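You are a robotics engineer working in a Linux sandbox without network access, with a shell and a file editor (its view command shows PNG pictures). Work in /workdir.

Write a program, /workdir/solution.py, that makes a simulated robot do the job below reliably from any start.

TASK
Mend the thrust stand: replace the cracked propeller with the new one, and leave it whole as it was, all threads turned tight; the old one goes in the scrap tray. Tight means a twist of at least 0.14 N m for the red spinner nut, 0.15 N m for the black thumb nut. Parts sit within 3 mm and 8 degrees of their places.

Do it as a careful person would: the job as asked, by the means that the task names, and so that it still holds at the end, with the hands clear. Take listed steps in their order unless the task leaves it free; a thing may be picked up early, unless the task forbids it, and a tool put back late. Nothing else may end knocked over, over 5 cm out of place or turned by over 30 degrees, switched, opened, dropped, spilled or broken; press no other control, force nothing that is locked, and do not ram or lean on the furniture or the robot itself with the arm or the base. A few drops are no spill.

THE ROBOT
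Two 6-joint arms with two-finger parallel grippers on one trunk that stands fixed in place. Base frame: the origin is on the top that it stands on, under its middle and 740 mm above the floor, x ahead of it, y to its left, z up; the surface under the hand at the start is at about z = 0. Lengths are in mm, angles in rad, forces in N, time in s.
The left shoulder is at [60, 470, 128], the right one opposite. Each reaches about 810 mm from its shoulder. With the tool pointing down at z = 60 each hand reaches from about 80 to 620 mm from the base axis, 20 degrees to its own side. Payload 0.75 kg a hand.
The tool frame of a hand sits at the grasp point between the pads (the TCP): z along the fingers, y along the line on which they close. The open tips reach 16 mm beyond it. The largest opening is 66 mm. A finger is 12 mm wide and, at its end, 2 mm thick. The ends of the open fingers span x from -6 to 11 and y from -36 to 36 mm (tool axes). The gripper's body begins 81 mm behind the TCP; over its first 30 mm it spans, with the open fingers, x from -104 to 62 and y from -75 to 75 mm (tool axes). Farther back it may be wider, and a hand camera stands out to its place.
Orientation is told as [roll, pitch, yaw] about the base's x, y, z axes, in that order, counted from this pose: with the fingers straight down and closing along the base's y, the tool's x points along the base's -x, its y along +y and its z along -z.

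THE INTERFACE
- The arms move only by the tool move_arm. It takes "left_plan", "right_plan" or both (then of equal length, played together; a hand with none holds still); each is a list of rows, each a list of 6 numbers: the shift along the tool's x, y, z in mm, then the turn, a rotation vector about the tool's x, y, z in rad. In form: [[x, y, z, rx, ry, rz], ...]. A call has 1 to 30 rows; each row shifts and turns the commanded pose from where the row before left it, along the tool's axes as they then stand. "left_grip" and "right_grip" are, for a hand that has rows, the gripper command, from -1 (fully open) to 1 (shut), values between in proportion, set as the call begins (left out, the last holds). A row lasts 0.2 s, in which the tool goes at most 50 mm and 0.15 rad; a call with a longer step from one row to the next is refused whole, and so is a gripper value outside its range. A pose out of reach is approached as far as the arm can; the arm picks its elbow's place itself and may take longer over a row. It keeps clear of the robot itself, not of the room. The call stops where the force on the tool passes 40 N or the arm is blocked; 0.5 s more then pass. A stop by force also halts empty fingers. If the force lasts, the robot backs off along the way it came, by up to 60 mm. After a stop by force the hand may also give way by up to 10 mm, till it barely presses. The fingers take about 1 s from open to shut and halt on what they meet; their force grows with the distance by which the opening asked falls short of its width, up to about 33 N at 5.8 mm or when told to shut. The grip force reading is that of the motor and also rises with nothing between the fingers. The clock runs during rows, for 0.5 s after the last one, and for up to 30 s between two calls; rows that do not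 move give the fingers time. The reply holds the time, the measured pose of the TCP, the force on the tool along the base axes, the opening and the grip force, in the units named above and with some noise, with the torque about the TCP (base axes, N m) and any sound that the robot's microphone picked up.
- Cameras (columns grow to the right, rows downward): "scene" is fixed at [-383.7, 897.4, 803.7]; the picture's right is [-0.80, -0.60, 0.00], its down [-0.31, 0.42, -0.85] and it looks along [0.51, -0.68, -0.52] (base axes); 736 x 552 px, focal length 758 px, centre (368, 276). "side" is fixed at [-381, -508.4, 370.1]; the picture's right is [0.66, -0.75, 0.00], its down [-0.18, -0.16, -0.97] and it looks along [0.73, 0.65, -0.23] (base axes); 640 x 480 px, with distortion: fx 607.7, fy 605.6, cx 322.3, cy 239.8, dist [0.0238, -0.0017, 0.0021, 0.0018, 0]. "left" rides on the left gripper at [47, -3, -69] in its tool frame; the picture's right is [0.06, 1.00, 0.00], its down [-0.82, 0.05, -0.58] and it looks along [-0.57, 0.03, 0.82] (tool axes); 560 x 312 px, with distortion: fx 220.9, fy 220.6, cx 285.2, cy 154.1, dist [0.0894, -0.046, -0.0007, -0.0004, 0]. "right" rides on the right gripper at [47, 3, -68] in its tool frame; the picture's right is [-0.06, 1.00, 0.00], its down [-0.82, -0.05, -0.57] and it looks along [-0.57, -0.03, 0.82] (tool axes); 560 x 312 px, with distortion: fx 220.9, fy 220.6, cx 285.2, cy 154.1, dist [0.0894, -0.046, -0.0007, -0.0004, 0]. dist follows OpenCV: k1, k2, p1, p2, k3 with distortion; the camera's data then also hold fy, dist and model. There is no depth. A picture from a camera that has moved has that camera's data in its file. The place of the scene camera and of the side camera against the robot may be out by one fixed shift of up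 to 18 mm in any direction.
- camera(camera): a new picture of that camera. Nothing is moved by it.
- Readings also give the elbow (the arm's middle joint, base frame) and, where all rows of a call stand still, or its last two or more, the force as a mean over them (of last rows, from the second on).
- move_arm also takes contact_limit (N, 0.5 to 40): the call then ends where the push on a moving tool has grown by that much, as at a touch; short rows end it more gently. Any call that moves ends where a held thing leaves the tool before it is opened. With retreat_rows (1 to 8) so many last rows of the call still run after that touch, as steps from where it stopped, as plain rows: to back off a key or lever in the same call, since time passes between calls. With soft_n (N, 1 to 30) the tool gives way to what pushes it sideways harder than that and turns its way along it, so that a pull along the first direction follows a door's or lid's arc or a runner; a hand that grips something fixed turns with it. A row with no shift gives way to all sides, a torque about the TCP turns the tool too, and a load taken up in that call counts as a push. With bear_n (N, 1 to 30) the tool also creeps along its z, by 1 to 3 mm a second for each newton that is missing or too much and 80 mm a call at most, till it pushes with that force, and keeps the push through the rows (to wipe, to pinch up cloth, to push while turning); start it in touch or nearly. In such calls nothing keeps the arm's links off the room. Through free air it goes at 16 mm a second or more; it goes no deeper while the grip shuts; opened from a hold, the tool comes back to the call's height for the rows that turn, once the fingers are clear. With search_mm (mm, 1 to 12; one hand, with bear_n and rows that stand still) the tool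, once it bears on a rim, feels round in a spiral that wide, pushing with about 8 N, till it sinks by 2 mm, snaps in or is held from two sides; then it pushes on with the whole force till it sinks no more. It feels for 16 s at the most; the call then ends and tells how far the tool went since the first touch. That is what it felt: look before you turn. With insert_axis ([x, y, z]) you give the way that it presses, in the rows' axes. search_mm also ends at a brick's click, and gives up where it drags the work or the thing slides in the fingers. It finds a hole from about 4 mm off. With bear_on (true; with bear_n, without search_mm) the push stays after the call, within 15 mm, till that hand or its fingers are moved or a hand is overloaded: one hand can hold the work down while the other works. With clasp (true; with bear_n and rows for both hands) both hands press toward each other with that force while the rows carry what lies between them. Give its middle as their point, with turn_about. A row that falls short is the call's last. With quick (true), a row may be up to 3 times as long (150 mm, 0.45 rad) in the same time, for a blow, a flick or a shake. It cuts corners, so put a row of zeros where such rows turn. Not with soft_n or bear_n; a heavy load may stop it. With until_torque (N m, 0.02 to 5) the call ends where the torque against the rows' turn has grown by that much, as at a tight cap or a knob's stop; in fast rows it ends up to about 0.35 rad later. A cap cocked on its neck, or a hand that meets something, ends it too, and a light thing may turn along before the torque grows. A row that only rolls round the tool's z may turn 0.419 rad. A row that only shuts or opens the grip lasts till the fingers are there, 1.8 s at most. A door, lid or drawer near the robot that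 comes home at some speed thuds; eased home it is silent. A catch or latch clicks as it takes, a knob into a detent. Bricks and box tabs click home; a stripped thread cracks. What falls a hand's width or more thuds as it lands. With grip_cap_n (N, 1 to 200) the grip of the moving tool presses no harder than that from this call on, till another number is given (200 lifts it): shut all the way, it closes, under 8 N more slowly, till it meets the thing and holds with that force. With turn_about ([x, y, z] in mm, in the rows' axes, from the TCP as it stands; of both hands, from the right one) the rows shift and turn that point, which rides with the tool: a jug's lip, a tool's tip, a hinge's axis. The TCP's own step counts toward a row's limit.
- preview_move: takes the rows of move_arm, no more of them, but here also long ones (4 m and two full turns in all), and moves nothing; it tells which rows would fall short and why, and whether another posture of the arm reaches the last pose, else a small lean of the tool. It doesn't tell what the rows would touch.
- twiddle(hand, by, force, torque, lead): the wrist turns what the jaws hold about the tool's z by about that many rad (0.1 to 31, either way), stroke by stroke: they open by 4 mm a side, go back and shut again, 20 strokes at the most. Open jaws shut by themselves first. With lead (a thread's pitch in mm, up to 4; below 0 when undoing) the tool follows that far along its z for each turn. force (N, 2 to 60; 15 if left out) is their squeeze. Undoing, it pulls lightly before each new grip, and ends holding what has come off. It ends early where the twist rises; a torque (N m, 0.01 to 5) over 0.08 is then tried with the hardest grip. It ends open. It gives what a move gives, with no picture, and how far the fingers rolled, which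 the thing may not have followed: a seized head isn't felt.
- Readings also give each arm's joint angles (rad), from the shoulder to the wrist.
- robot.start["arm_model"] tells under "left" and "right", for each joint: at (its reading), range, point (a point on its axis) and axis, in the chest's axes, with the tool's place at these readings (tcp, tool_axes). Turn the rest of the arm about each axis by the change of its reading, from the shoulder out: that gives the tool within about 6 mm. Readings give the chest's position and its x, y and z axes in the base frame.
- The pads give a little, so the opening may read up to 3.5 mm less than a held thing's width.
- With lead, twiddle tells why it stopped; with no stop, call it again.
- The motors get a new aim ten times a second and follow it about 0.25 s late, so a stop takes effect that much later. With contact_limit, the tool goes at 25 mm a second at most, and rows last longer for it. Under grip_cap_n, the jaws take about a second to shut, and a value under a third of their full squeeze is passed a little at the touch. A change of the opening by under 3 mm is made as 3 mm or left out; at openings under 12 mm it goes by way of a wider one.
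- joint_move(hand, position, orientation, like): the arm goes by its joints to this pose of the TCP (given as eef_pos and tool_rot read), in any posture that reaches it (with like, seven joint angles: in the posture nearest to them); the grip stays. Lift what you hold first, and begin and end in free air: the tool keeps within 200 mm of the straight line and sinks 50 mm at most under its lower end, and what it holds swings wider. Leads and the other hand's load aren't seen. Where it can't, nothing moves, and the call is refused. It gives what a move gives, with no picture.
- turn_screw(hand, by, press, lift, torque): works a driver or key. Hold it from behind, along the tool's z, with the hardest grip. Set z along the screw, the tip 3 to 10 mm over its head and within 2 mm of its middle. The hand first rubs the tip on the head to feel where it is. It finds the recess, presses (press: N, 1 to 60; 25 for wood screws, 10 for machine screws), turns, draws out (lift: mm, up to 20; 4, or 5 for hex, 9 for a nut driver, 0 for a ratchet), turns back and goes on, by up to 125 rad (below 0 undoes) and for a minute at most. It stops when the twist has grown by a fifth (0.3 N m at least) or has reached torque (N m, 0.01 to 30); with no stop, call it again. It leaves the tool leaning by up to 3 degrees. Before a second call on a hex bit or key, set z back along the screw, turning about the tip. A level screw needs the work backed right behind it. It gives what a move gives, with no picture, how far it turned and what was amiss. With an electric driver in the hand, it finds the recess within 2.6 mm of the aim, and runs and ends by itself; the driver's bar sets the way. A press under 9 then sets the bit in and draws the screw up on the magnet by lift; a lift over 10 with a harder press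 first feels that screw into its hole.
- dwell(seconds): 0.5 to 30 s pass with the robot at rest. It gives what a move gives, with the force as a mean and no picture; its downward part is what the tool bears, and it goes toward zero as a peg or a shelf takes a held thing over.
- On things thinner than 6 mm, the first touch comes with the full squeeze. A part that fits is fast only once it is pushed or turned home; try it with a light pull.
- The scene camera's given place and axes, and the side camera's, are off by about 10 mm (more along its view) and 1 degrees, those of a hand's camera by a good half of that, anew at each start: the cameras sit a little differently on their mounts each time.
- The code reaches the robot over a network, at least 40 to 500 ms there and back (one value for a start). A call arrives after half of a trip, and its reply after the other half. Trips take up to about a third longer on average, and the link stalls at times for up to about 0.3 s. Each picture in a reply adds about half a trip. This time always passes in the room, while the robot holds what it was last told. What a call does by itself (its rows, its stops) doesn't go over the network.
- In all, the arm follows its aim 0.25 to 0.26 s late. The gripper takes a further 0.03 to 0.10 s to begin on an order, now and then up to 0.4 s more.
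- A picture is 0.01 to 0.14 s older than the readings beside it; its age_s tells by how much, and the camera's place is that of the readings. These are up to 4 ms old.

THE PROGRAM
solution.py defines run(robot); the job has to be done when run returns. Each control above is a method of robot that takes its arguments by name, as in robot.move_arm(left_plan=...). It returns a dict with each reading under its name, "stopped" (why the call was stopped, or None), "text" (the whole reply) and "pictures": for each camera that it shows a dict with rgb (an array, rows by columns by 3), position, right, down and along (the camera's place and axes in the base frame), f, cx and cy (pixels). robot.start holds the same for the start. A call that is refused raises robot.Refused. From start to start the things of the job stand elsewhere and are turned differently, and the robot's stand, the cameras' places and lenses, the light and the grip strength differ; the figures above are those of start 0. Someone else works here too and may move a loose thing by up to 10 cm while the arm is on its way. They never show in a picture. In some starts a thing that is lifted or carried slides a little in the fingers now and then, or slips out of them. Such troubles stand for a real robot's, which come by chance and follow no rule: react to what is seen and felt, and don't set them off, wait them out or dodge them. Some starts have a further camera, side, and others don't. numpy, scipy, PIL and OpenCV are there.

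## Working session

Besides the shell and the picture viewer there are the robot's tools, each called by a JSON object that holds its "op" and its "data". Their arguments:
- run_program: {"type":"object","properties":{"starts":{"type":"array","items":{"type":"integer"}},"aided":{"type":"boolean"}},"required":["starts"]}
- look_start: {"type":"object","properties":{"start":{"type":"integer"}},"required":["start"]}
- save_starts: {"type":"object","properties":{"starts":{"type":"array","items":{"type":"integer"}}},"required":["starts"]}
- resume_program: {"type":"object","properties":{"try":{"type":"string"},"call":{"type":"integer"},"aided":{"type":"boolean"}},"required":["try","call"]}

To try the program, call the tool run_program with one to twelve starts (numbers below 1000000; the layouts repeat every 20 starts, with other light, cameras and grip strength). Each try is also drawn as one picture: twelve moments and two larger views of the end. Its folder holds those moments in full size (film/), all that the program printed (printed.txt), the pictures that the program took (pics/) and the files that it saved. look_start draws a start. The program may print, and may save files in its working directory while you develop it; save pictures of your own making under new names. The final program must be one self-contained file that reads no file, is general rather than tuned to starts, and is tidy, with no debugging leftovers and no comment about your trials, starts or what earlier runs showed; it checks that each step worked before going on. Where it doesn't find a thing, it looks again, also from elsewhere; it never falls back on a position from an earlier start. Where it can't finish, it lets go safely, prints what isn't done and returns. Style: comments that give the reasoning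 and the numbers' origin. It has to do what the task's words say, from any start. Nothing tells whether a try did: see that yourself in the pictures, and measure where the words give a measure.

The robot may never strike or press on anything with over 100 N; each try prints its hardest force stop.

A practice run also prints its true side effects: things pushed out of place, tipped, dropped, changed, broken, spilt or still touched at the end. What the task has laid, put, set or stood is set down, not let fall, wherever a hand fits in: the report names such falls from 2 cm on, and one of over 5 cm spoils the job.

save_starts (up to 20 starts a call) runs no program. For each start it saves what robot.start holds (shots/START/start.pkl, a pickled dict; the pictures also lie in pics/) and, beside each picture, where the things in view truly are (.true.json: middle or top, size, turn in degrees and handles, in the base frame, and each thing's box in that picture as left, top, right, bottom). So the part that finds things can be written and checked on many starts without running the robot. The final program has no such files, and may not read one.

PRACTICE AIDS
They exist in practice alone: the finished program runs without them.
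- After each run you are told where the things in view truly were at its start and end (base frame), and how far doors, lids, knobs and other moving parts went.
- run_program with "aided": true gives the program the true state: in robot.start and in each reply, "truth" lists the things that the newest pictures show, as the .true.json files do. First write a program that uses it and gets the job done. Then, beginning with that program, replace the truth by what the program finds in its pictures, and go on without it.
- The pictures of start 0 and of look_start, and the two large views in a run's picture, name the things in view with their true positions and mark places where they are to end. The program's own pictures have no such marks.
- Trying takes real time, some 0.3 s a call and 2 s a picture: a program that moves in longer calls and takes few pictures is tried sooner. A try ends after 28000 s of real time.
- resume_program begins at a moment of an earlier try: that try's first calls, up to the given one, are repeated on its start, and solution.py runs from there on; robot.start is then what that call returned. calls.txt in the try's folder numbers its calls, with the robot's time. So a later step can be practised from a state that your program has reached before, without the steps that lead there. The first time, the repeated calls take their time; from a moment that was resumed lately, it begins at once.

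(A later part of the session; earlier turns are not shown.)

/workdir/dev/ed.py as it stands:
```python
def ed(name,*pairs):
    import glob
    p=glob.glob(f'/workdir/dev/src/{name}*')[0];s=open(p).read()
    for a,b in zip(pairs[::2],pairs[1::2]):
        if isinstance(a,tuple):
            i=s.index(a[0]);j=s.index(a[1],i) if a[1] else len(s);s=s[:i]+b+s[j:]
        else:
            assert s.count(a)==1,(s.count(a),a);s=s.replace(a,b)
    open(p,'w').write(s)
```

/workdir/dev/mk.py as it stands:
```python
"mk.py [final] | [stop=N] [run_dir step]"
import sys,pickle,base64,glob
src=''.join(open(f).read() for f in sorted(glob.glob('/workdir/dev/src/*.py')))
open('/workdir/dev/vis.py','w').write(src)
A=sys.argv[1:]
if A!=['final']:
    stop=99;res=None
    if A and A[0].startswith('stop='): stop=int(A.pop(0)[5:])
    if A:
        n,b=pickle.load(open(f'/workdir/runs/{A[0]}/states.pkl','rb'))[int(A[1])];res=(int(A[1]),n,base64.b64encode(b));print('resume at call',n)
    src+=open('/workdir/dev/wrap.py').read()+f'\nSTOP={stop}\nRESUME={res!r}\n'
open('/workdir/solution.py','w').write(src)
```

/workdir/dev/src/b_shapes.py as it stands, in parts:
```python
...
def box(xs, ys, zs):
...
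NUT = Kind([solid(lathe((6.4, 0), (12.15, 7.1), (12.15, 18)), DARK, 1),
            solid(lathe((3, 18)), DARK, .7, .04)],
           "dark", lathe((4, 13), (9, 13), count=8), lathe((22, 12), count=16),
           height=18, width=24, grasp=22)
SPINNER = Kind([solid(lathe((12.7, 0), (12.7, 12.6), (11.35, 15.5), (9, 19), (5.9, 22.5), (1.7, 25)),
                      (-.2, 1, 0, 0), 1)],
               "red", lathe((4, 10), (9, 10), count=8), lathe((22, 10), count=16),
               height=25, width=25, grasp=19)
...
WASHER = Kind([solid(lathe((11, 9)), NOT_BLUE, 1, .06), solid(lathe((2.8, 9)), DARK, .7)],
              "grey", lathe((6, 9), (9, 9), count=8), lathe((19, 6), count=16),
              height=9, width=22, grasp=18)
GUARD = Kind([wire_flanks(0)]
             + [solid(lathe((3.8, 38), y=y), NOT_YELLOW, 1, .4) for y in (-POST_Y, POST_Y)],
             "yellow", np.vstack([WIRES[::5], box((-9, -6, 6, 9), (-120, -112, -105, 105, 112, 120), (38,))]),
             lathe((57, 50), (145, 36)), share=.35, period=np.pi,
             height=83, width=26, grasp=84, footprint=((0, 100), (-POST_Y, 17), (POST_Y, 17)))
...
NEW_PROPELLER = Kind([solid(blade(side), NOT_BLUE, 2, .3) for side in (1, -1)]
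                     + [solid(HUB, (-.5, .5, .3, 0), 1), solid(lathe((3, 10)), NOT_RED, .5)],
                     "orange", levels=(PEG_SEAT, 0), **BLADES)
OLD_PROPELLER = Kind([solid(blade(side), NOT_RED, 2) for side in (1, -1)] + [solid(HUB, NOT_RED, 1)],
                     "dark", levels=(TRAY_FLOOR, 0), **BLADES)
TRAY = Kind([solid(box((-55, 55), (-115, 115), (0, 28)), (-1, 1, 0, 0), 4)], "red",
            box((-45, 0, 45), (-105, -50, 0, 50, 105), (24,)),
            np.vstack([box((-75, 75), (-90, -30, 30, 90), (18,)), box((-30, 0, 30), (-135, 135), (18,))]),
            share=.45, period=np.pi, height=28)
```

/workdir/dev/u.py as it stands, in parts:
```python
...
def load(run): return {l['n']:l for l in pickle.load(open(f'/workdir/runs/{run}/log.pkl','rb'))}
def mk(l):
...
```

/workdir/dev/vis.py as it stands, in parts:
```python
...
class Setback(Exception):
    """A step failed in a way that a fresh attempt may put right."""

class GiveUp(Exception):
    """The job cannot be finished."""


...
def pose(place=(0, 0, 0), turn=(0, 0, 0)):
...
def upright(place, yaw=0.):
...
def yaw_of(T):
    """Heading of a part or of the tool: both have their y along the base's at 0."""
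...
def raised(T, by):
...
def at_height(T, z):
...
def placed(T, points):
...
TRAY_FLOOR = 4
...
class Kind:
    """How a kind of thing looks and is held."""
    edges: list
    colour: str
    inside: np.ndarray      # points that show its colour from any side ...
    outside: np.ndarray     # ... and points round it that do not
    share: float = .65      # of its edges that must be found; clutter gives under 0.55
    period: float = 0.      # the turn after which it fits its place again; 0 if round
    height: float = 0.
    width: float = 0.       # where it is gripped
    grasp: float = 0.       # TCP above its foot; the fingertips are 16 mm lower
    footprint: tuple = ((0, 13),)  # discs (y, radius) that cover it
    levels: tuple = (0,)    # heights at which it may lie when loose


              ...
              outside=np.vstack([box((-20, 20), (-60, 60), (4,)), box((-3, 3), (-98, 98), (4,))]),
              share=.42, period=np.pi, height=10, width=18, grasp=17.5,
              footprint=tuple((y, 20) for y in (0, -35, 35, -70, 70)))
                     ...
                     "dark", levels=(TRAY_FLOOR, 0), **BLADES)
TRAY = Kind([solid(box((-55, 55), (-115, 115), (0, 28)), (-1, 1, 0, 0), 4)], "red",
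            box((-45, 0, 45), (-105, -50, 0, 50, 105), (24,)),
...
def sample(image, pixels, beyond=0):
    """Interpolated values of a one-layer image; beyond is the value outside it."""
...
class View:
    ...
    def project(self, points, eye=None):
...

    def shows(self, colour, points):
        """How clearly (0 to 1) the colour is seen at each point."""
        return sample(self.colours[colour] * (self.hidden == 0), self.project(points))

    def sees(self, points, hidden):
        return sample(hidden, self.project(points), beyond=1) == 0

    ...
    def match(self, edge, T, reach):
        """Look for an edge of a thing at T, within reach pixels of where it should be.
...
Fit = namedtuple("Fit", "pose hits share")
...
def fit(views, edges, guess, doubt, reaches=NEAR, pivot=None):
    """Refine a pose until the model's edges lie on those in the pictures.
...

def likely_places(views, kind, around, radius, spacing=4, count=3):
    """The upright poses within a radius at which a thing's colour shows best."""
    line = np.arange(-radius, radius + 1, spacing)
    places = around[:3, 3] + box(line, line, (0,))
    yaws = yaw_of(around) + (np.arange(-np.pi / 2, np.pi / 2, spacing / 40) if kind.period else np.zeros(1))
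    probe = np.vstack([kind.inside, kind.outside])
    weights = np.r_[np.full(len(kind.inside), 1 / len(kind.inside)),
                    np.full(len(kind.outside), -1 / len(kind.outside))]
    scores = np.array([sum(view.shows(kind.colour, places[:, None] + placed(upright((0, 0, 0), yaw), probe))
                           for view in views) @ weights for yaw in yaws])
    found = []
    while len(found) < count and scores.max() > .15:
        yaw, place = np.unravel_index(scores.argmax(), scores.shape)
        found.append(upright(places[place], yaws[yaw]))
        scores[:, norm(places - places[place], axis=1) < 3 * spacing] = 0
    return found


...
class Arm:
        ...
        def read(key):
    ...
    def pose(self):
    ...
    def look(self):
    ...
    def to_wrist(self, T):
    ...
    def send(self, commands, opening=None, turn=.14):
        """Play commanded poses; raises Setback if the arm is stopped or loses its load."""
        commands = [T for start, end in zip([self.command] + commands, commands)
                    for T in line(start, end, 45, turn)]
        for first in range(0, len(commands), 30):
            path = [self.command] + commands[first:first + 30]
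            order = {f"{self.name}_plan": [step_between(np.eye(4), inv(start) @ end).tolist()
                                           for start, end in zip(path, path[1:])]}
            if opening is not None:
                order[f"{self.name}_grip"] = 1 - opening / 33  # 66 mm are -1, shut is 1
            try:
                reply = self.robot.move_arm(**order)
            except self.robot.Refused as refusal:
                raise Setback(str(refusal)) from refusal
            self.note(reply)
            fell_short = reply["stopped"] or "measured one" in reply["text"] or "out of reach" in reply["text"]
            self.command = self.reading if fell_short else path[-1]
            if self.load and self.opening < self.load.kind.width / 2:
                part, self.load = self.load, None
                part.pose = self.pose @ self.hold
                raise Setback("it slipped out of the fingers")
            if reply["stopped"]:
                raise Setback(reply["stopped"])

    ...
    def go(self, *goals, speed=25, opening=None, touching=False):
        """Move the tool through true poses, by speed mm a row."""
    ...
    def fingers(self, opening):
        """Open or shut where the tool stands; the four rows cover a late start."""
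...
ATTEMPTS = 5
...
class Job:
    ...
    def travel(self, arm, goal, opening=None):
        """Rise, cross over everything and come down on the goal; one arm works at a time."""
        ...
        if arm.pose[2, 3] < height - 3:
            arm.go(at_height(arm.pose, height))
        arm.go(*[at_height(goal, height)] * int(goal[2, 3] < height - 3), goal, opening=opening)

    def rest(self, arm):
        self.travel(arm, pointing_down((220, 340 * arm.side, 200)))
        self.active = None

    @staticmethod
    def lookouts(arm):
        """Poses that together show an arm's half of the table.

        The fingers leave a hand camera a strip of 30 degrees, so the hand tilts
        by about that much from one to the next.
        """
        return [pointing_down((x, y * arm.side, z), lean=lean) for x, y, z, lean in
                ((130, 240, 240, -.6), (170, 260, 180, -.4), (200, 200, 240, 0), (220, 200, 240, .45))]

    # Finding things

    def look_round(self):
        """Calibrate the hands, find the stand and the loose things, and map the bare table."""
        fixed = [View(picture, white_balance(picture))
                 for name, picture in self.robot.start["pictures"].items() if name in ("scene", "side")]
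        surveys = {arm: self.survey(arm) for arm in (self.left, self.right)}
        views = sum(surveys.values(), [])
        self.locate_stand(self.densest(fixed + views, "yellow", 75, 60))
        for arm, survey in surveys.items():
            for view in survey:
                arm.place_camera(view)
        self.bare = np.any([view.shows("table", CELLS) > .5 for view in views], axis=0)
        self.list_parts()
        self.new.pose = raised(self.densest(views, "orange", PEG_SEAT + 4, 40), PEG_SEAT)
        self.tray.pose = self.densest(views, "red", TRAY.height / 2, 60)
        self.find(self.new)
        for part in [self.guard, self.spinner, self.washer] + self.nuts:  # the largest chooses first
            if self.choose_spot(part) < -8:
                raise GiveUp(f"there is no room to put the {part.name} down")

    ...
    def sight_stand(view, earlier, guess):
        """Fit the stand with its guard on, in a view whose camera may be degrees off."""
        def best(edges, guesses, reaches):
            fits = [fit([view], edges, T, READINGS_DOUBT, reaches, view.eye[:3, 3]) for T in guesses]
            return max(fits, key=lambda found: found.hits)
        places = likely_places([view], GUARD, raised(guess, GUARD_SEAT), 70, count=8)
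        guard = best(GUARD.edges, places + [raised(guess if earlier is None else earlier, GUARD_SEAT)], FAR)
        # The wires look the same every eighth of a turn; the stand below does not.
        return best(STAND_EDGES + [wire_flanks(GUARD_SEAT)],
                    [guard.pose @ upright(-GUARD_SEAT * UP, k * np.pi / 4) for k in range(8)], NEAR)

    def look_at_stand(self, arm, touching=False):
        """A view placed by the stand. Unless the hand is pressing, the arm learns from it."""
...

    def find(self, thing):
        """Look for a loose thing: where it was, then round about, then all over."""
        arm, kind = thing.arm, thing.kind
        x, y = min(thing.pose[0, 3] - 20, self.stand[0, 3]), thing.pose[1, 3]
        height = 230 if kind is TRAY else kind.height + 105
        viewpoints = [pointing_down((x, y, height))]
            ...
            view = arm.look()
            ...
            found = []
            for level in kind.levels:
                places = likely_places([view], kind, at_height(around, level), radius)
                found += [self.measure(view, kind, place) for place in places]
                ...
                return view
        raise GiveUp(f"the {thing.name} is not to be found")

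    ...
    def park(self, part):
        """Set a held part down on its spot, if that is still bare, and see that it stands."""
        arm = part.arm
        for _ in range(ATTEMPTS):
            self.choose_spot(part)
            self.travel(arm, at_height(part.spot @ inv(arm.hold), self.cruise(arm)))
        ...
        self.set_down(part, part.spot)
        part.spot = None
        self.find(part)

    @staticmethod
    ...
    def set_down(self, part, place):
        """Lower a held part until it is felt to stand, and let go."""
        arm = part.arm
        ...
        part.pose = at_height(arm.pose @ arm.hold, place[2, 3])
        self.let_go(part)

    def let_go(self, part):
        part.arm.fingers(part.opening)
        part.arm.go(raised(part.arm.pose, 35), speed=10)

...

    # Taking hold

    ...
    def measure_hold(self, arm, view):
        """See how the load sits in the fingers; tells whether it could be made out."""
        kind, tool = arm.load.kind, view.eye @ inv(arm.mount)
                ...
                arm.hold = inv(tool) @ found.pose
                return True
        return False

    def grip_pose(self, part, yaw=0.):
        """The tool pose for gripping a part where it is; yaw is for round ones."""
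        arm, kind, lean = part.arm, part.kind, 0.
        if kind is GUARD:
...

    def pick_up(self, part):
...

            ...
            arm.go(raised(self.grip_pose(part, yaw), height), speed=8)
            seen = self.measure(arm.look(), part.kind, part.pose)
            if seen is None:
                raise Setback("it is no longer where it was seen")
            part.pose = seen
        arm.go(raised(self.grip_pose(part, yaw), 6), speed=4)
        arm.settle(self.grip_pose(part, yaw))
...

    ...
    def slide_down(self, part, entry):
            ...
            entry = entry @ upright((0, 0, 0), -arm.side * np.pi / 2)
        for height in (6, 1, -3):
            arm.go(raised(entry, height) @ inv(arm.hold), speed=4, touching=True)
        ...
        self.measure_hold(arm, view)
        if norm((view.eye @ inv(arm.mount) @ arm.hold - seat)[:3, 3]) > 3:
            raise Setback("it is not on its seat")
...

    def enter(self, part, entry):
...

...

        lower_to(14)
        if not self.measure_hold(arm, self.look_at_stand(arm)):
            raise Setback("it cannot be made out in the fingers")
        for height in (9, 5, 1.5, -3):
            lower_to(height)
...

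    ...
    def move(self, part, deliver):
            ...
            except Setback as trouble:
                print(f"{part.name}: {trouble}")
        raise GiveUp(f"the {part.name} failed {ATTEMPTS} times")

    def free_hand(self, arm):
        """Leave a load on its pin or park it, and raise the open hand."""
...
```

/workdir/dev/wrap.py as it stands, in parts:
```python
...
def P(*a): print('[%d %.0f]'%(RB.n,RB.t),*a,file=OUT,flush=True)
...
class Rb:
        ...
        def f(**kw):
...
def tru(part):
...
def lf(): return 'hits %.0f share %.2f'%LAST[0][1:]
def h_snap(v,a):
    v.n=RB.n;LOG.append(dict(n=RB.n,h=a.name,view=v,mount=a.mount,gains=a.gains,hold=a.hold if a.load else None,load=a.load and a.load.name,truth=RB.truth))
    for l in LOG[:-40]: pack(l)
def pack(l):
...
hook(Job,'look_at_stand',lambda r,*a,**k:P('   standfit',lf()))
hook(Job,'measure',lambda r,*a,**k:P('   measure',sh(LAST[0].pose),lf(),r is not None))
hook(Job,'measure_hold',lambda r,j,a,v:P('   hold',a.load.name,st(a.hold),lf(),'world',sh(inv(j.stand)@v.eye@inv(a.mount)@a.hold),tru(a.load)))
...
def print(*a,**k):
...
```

View /tmp/m.png

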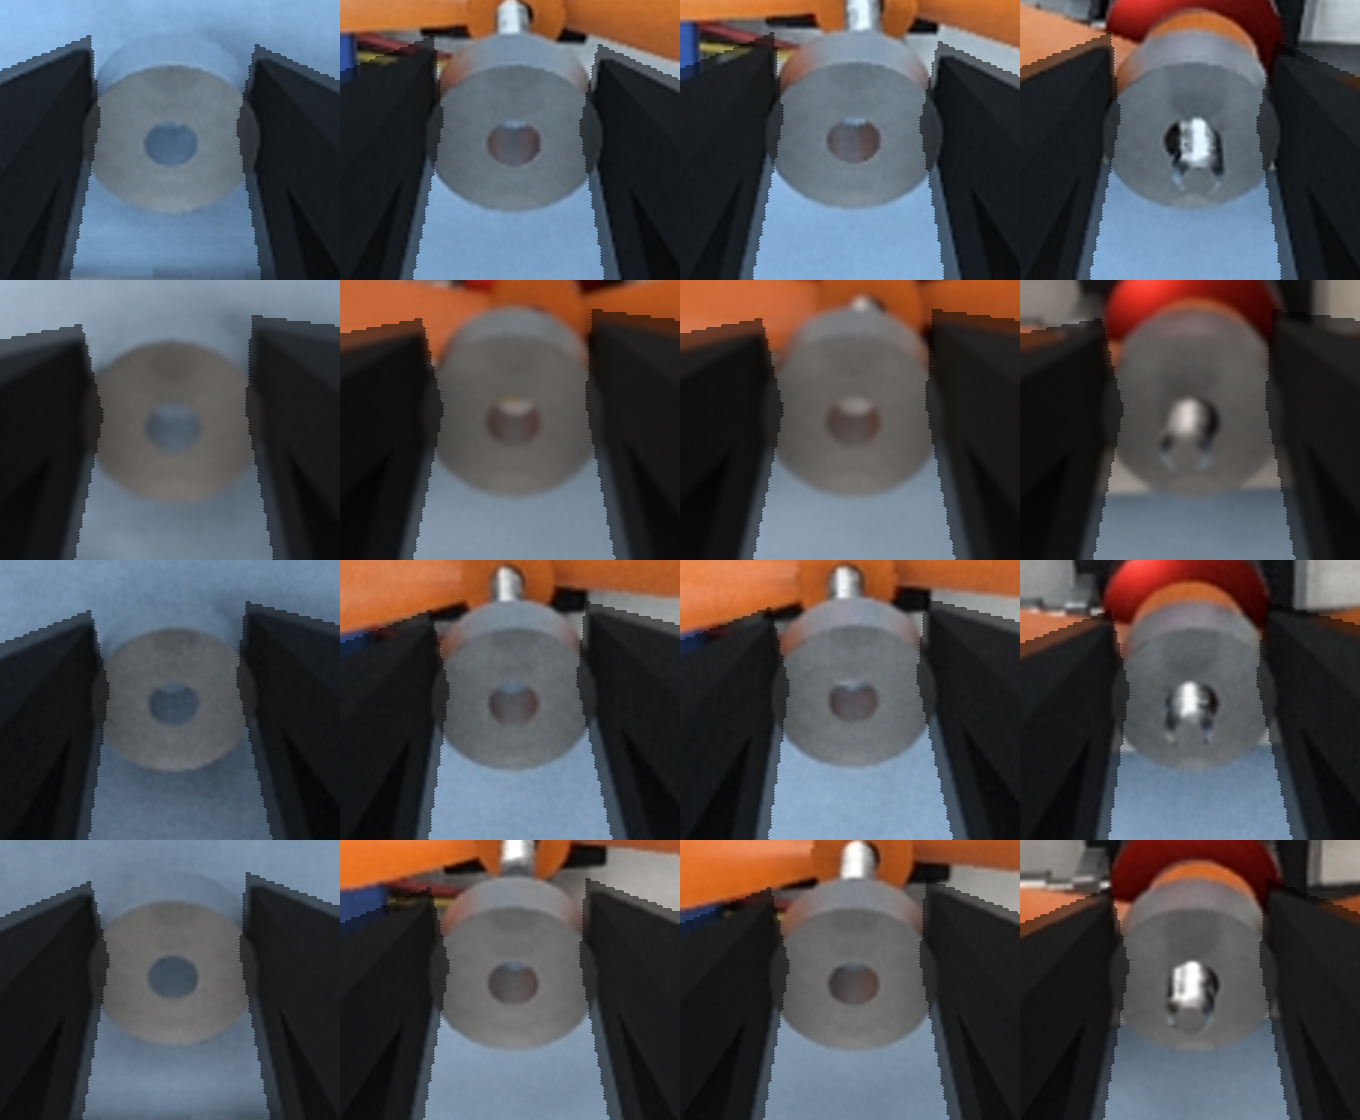

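```bash
cd /workdir/dev; export OMP_NUM_THREADS=1 OPENBLAS_NUM_THREADS=1; cp -r src src_v2; cat > t2.py <<'E'
from ed import ed
ed('c_',
('    def shows(self','    def sees'),'''    def shows(self, colour, points, unseen=0.):
        """How clearly (0 to 1) the colour is seen at each point."""
        image = np.where(self.hidden, np.float32(unseen), self.colours[colour])
        return sample(image, self.project(points), unseen)

''',
('def likely_places',None),'''def likely_places(view, kind, around, radius, count=4):
    """The upright poses within a radius at which a thing's colour shows best."""
    steps = np.arange(-radius, radius + 1, 4)  # a fit makes up for 4 mm and 0.1 rad
    places = around[:3, 3] + box(steps, steps, (0,))
    yaws = yaw_of(around) + (np.arange(-np.pi / 2, np.pi / 2, .1) if kind.period else np.zeros(1))

    def shown(probe, yaw):
        probe = placed(upright((0, 0, 0), yaw), probe)
        batches = np.array_split(places, len(places) * len(probe) // 100_000 + 1)  # to spare memory
        return np.concatenate([view.shows(kind.colour, batch[:, None] + probe, .5).mean(1) for batch in batches])

    scores = np.array([shown(kind.inside, yaw) - shown(kind.outside, yaw) for yaw in yaws])
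    found = []
    while len(found) < count and scores.max() > .15:
        yaw, place = np.unravel_index(scores.argmax(), scores.shape)
        found.append(upright(places[place], yaws[yaw]))
        scores[:, norm(places - places[place], axis=1) < 12] = 0
    return found
''')
ed('e_','likely_places([view], GUARD','likely_places(view, GUARD','likely_places([view], kind','likely_places(view, kind')
E
python t2.py; python mk.py
cat > t3.py <<'E'
from u import *
import re,glob
K={'thumb':NUT,'spinner':SPINNER,'washer':WASHER,'guard':GUARD,'new':NEW_PROPELLER,'cracked':OLD_PROPELLER,'tray':TRAY}
for d in sorted(glob.glob('../runs/021*/log.pkl')):
    run=d.split('/')[2];L=load(run);out=[]
    for l in open(d.replace('log.pkl','dbg.txt')):
        m=re.match(r'\[(\d+) \d+\] found (.*?) \[(.*?)\]',l)
        if not m: continue
        n=int(m[1]);p=[float(x) for x in m[3].split()];k=[k for k in K if k in m[2]][0];T=upright(p[:3],np.radians(p[5]))
        if k=='tray': tray=T;continue
        v=mk(L[n])
        for k,T in [(k,T)]+[('tray',tray)]*1 if k=='cracked' else [(k,T)]:
            kind=K[k];t0=time.time();fs=[]
            for lev in kind.levels:
                fs+=[fit([v],kind.edges,g,(5,5,3,.01,.01,.1 if kind.period else 1e-4)) for g in likely_places(v,kind,at_height(T,lev)@upright((33,21,0),.33),140)]
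            fs=[(f.share,f.hits,norm((f.pose-T)[:2,3])) for f in fs if f.hits>35]
            b=max(fs,default=(0,0,0));w=max([f[0] for f in fs if f[2]>15],default=0)
            out.append('%s %.2f d%.0f w%.2f %.0fs'%(k[:4],b[0],b[2],w,time.time()-t0))
    print(run,' | '.join(out))
E
python t3.py
```

```text
021_start22 new 0.65 d0 w0.24 1s | thum 0.98 d0 w0.34 0s | thum 0.97 d0 w0.28 0s | guar 0.74 d0 w0.13 2s | spin 0.88 d0 w0.00 0s | wash 0.92 d0 w0.00 0s | crac 0.57 d0 w0.21 1s | tray 0.80 d0 w0.00 0s | new 0.63 d0 w0.25 1s | wash 0.93 d0 w0.00 0s | spin 0.85 d0 w0.00 0s | guar 0.75 d0 w0.11 2s | thum 0.97 d0 w0.00 0s | thum 0.98 d0 w0.38 0s
021_start23 new 0.60 d0 w0.22 1s | thum 0.97 d0 w0.38 0s | thum 0.97 d0 w0.00 0s | guar 0.59 d0 w0.12 2s | spin 0.86 d0 w0.33 0s | wash 0.92 d0 w0.00 0s | crac 0.72 d0 w0.18 1s | tray 0.95 d1 w0.69 0s | new 0.59 d0 w0.22 1s | wash 0.92 d0 w0.00 0s | spin 0.85 d0 w0.00 0s | guar 0.59 d0 w0.11 2s | thum 0.96 d0 w0.27 0s | thum 0.98 d0 w0.37 0s
021_start26 new 0.57 d0 w0.24 1s | thum 0.96 d0 w0.28 0s | thum 0.98 d0 w0.93 0s | guar 0.76 d0 w0.12 2s | spin 0.86 d0 w0.00 0s | wash 0.92 d0 w0.00 0s | crac 0.61 d1 w0.21 1s | tray 0.72 d6 w0.00 0s | new 0.60 d0 w0.14 1s | wash 0.94 d0 w0.00 0s | spin 0.89 d0 w0.00 0s | guar 0.76 d0 w0.12 2s | thum 0.97 d0 w0.88 0s | thum 0.97 d0 w0.00 0s
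021_start27 new 0.47 d0 w0.14 1s | thum 0.93 d0 w0.00 0s | thum 0.95 d61 w0.95 0s | guar 0.58 d0 w0.00 2s | spin 0.77 d0 w0.00 0s | wash 0.96 d0 w0.00 0s | crac 0.42 d3 w0.29 1s | tray 0.71 d6 w0.00 0s | new 0.53 d0 w0.00 1s | wash 0.94 d0 w0.00 0s | spin 0.76 d0 w0.00 0s | spin 0.75 d0 w0.00 0s | spin 0.77 d0 w0.00 0s | spin 0.79 d0 w0.00 0s | spin 0.79 d0 w0.00 0s
021_start28 new 0.63 d0 w0.00 1s | thum 0.98 d0 w0.00 0s | thum 0.90 d0 w0.00 0s | guar 0.75 d0 w0.12 2s | spin 0.83 d0 w0.00 0s | wash 0.87 d0 w0.00 0s
021_start29 new 0.67 d0 w0.00 1s | thum 0.97 d0 w0.00 0s | thum 0.95 d0 w0.00 0s | guar 0.76 d0 w0.14 2s | spin 0.84 d0 w0.00 0s | wash 0.95 d0 w0.00 0s | crac 0.62 d0 w0.26 1s | tray 0.55 d19 w0.55 0s | new 0.68 d0 w0.18 1s | wash 0.95 d0 w0.00 0s | spin 0.87 d0 w0.31 0s | guar 0.77 d0 w0.14 2s | thum 0.94 d0 w0.00 0s | thum 0.98 d0 w0.00 0s
021_start30 new 0.66 d0 w0.15 1s | thum 0.98 d0 w0.40 0s | thum 0.97 d0 w0.00 0s | guar 0.77 d0 w0.12 2s | spin 0.83 d0 w0.00 0s | wash 0.93 d0 w0.00 0s | crac 0.53 d0 w0.15 1s | tray 0.81 d2 w0.00 0s | new 0.65 d0 w0.23 1s | wash 0.94 d0 w0.00 0s | spin 0.83 d0 w0.31 0s | guar 0.76 d0 w0.11 2s | thum 0.97 d0 w0.00 0s | thum 0.98 d0 w0.35 0s
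021_start31 new 0.64 d0 w0.23 1s | thum 0.98 d0 w0.00 0s | thum 0.97 d0 w0.00 0s | guar 0.76 d0 w0.13 2s | spin 0.88 d0 w0.00 0s | wash 0.93 d0 w0.00 0s | crac 0.57 d0 w0.21 1s | tray 0.84 d3 w0.00 0s | new 0.66 d0 w0.15 1s | wash 0.93 d0 w0.00 0s | spin 0.89 d0 w0.00 0s | guar 0.76 d0 w0.13 2s | thum 0.97 d0 w0.00 0s | thum 0.98 d0 w0.00 0s
021_start39 new 0.63 d1 w0.18 1s | thum 0.95 d0 w0.00 0s | thum 0.74 d0 w0.00 0s | guar 0.70 d0 w0.09 1s | spin 0.87 d0 w0.32 0s | wash 0.87 d0 w0.00 0s | crac 0.53 d1 w0.16 0s | tray 0.86 d22 w0.86 0s
```

```bash
cd /workdir/dev; export OMP_NUM_THREADS=1 OPENBLAS_NUM_THREADS=1; cat > t2.py <<'E'
from ed import ed
ed('a_','''class GiveUp(Exception):''','''class Slip(Setback):
    """The held part has left the fingers."""


class GiveUp(Exception):''')
ed('b_','share: float = .65      # of its edges that must be found; clutter gives under 0.55','share: float = .6       # of its edges that must be found: more than clutter gives',
'share=.42, period=np.pi, height=10','share=.35, period=np.pi, height=10',
'(-1, 1, 0, 0), 4)], "red"','(-1, 1, 0, 0), 2)], "red"')
ed('d_','raise Setback("it slipped out of the fingers")','raise Slip("it slipped out of the fingers")')
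ed('e_',
'''        self.find(self.new)
''','''        self.find(self.new)
        self.find(self.tray)  # now, because a propeller in the hand will hide much of it
''',
('    @staticmethod\n    def measure(view','    def find(self'),'''    @staticmethod
    def measure(view, kind, guess):
        """Fit a standing thing close to the guess; the share is 0 if too little of it shows."""
        T, hits, share = fit([view], kind.edges, guess, (5, 5, 3, .01, .01, .1 if kind.period else 1e-4))
        return Fit(upright(T[:3, 3], yaw_of(T)), hits, share * (hits > 35))

    def confirm(self, thing):
        """Look whether a thing is where it should be, and measure it anew.

        Clutter is unlikely at just that place, so fewer edges will do than in a search.
        """
        found = self.measure(thing.arm.look(), thing.kind, thing.pose)
        if found.share < .7 * thing.kind.share:
            return False
        thing.pose = found.pose
        return True

''',
('            found = []\n            for level','        raise GiveUp(f"the {thing.name} is not to be found")'),'''            fits = [self.measure(view, kind, place) for level in kind.levels
                    for place in likely_places(view, kind, at_height(around, level), radius)]
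            fits = [found for found in fits if found.share > kind.share
                    and all(norm((found.pose - other)[:2, 3]) > 15 for other in others)]
            if fits:
                thing.pose = max(fits, key=lambda found: found.share).pose
                return view
''',
'''        part.spot = None
        self.find(part)
''','''        part.spot = None
''',
'''"""Set a held part down on its spot, if that is still bare, and see that it stands."""''','''"""Set a held part down on its spot, or on another if that is no longer bare."""''',
'''"""Lower a held part until it is felt to stand, and let go."""''','''"""Lower a held part until it is felt to stand, let go, and see that it stands."""''',
'''        self.let_go(part)

    def let_go''','''        self.let_go(part)
        if not self.confirm(part):
            self.find(part)

    def let_go''',
('        arm = part.arm\n        for _ in range(ATTEMPTS):\n            self.find(self.tray)','    # Taking hold'),'''        arm, tray = part.arm, self.tray

        def over_tray(height):
            # Of the two ways round, take the one that leans the hand toward its shoulder.
            tray.pose = min(tray.pose, tray.pose @ upright((0, 0, 0), np.pi),
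                            key=lambda T: norm(arm.to_wrist(T @ inv(arm.hold))))
            self.travel(arm, at_height(tray.pose, height) @ inv(arm.hold))
            return self.confirm(tray)

        for _ in range(ATTEMPTS):
            if over_tray(150) and over_tray(70):
                break
            self.find(tray)
        else:
            raise Setback("the scrap tray is not where it seems to be")
        self.set_down(part, raised(tray.pose, TRAY_FLOOR))
        if np.any(abs(placed(inv(tray.pose), part.pose[:3, 3])[:2]) > (45, 40)):
            raise Setback("it is not in the tray")

''',
'''            seen = self.measure(arm.look(), part.kind, part.pose)
            if seen is None:
                raise Setback("it is no longer where it was seen")
            part.pose = seen
''','''            if not self.confirm(part):
                raise Setback("it is no longer where it was seen")
''',
('        for height in (6, 1, -3):','        if norm((view.eye @'),'''        for heights in ((6,), (1, -3)):  # with a look between, as entering may turn it in the fingers
            for height in heights:
                arm.go(raised(entry, height) @ inv(arm.hold), speed=4, touching=True)
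            view = self.look_at_stand(arm, touching=True)
            self.measure_hold(arm, view)
''',
'''        if not self.measure_hold(arm, self.look_at_stand(arm)):
            raise Setback("it cannot be made out in the fingers")
''','''        self.measure_hold(arm, self.look_at_stand(arm))
''',
'''"""See how the load sits in the fingers; tells whether it could be made out."""''','''"""See how the load sits in the fingers, if the picture shows it clearly."""''',
'''                return True
        return False

    def grip_pose''','''                return

    def grip_pose''',
'''                print(f"{part.name}: {trouble}")
''','''                print(f"{part.name}: {trouble}")
                if isinstance(trouble, Slip):  # what is lost right over its pin is felt for there first
                    part.mounted = norm((part.pose - self.stand @ pose(part.seat))[:2, 3]) < 5
''')
s=open('wrap.py').read()
s=s.replace("for l in LOG[:-40]: pack(l)","for l in LOG[:-20 if RB.n<45 else -2]: pack(l)").replace("lf(),r is not None))","lf()))\nhook(Job,'confirm',lambda r,j,t:P('   confirm',t.name,r,tru(t)))")
open('wrap.py','w').write(s)
E
python t2.py; python mk.py; python -m pyflakes vis.py 2>/dev/null; python -c "import vis"
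```

```text
(no output)
```

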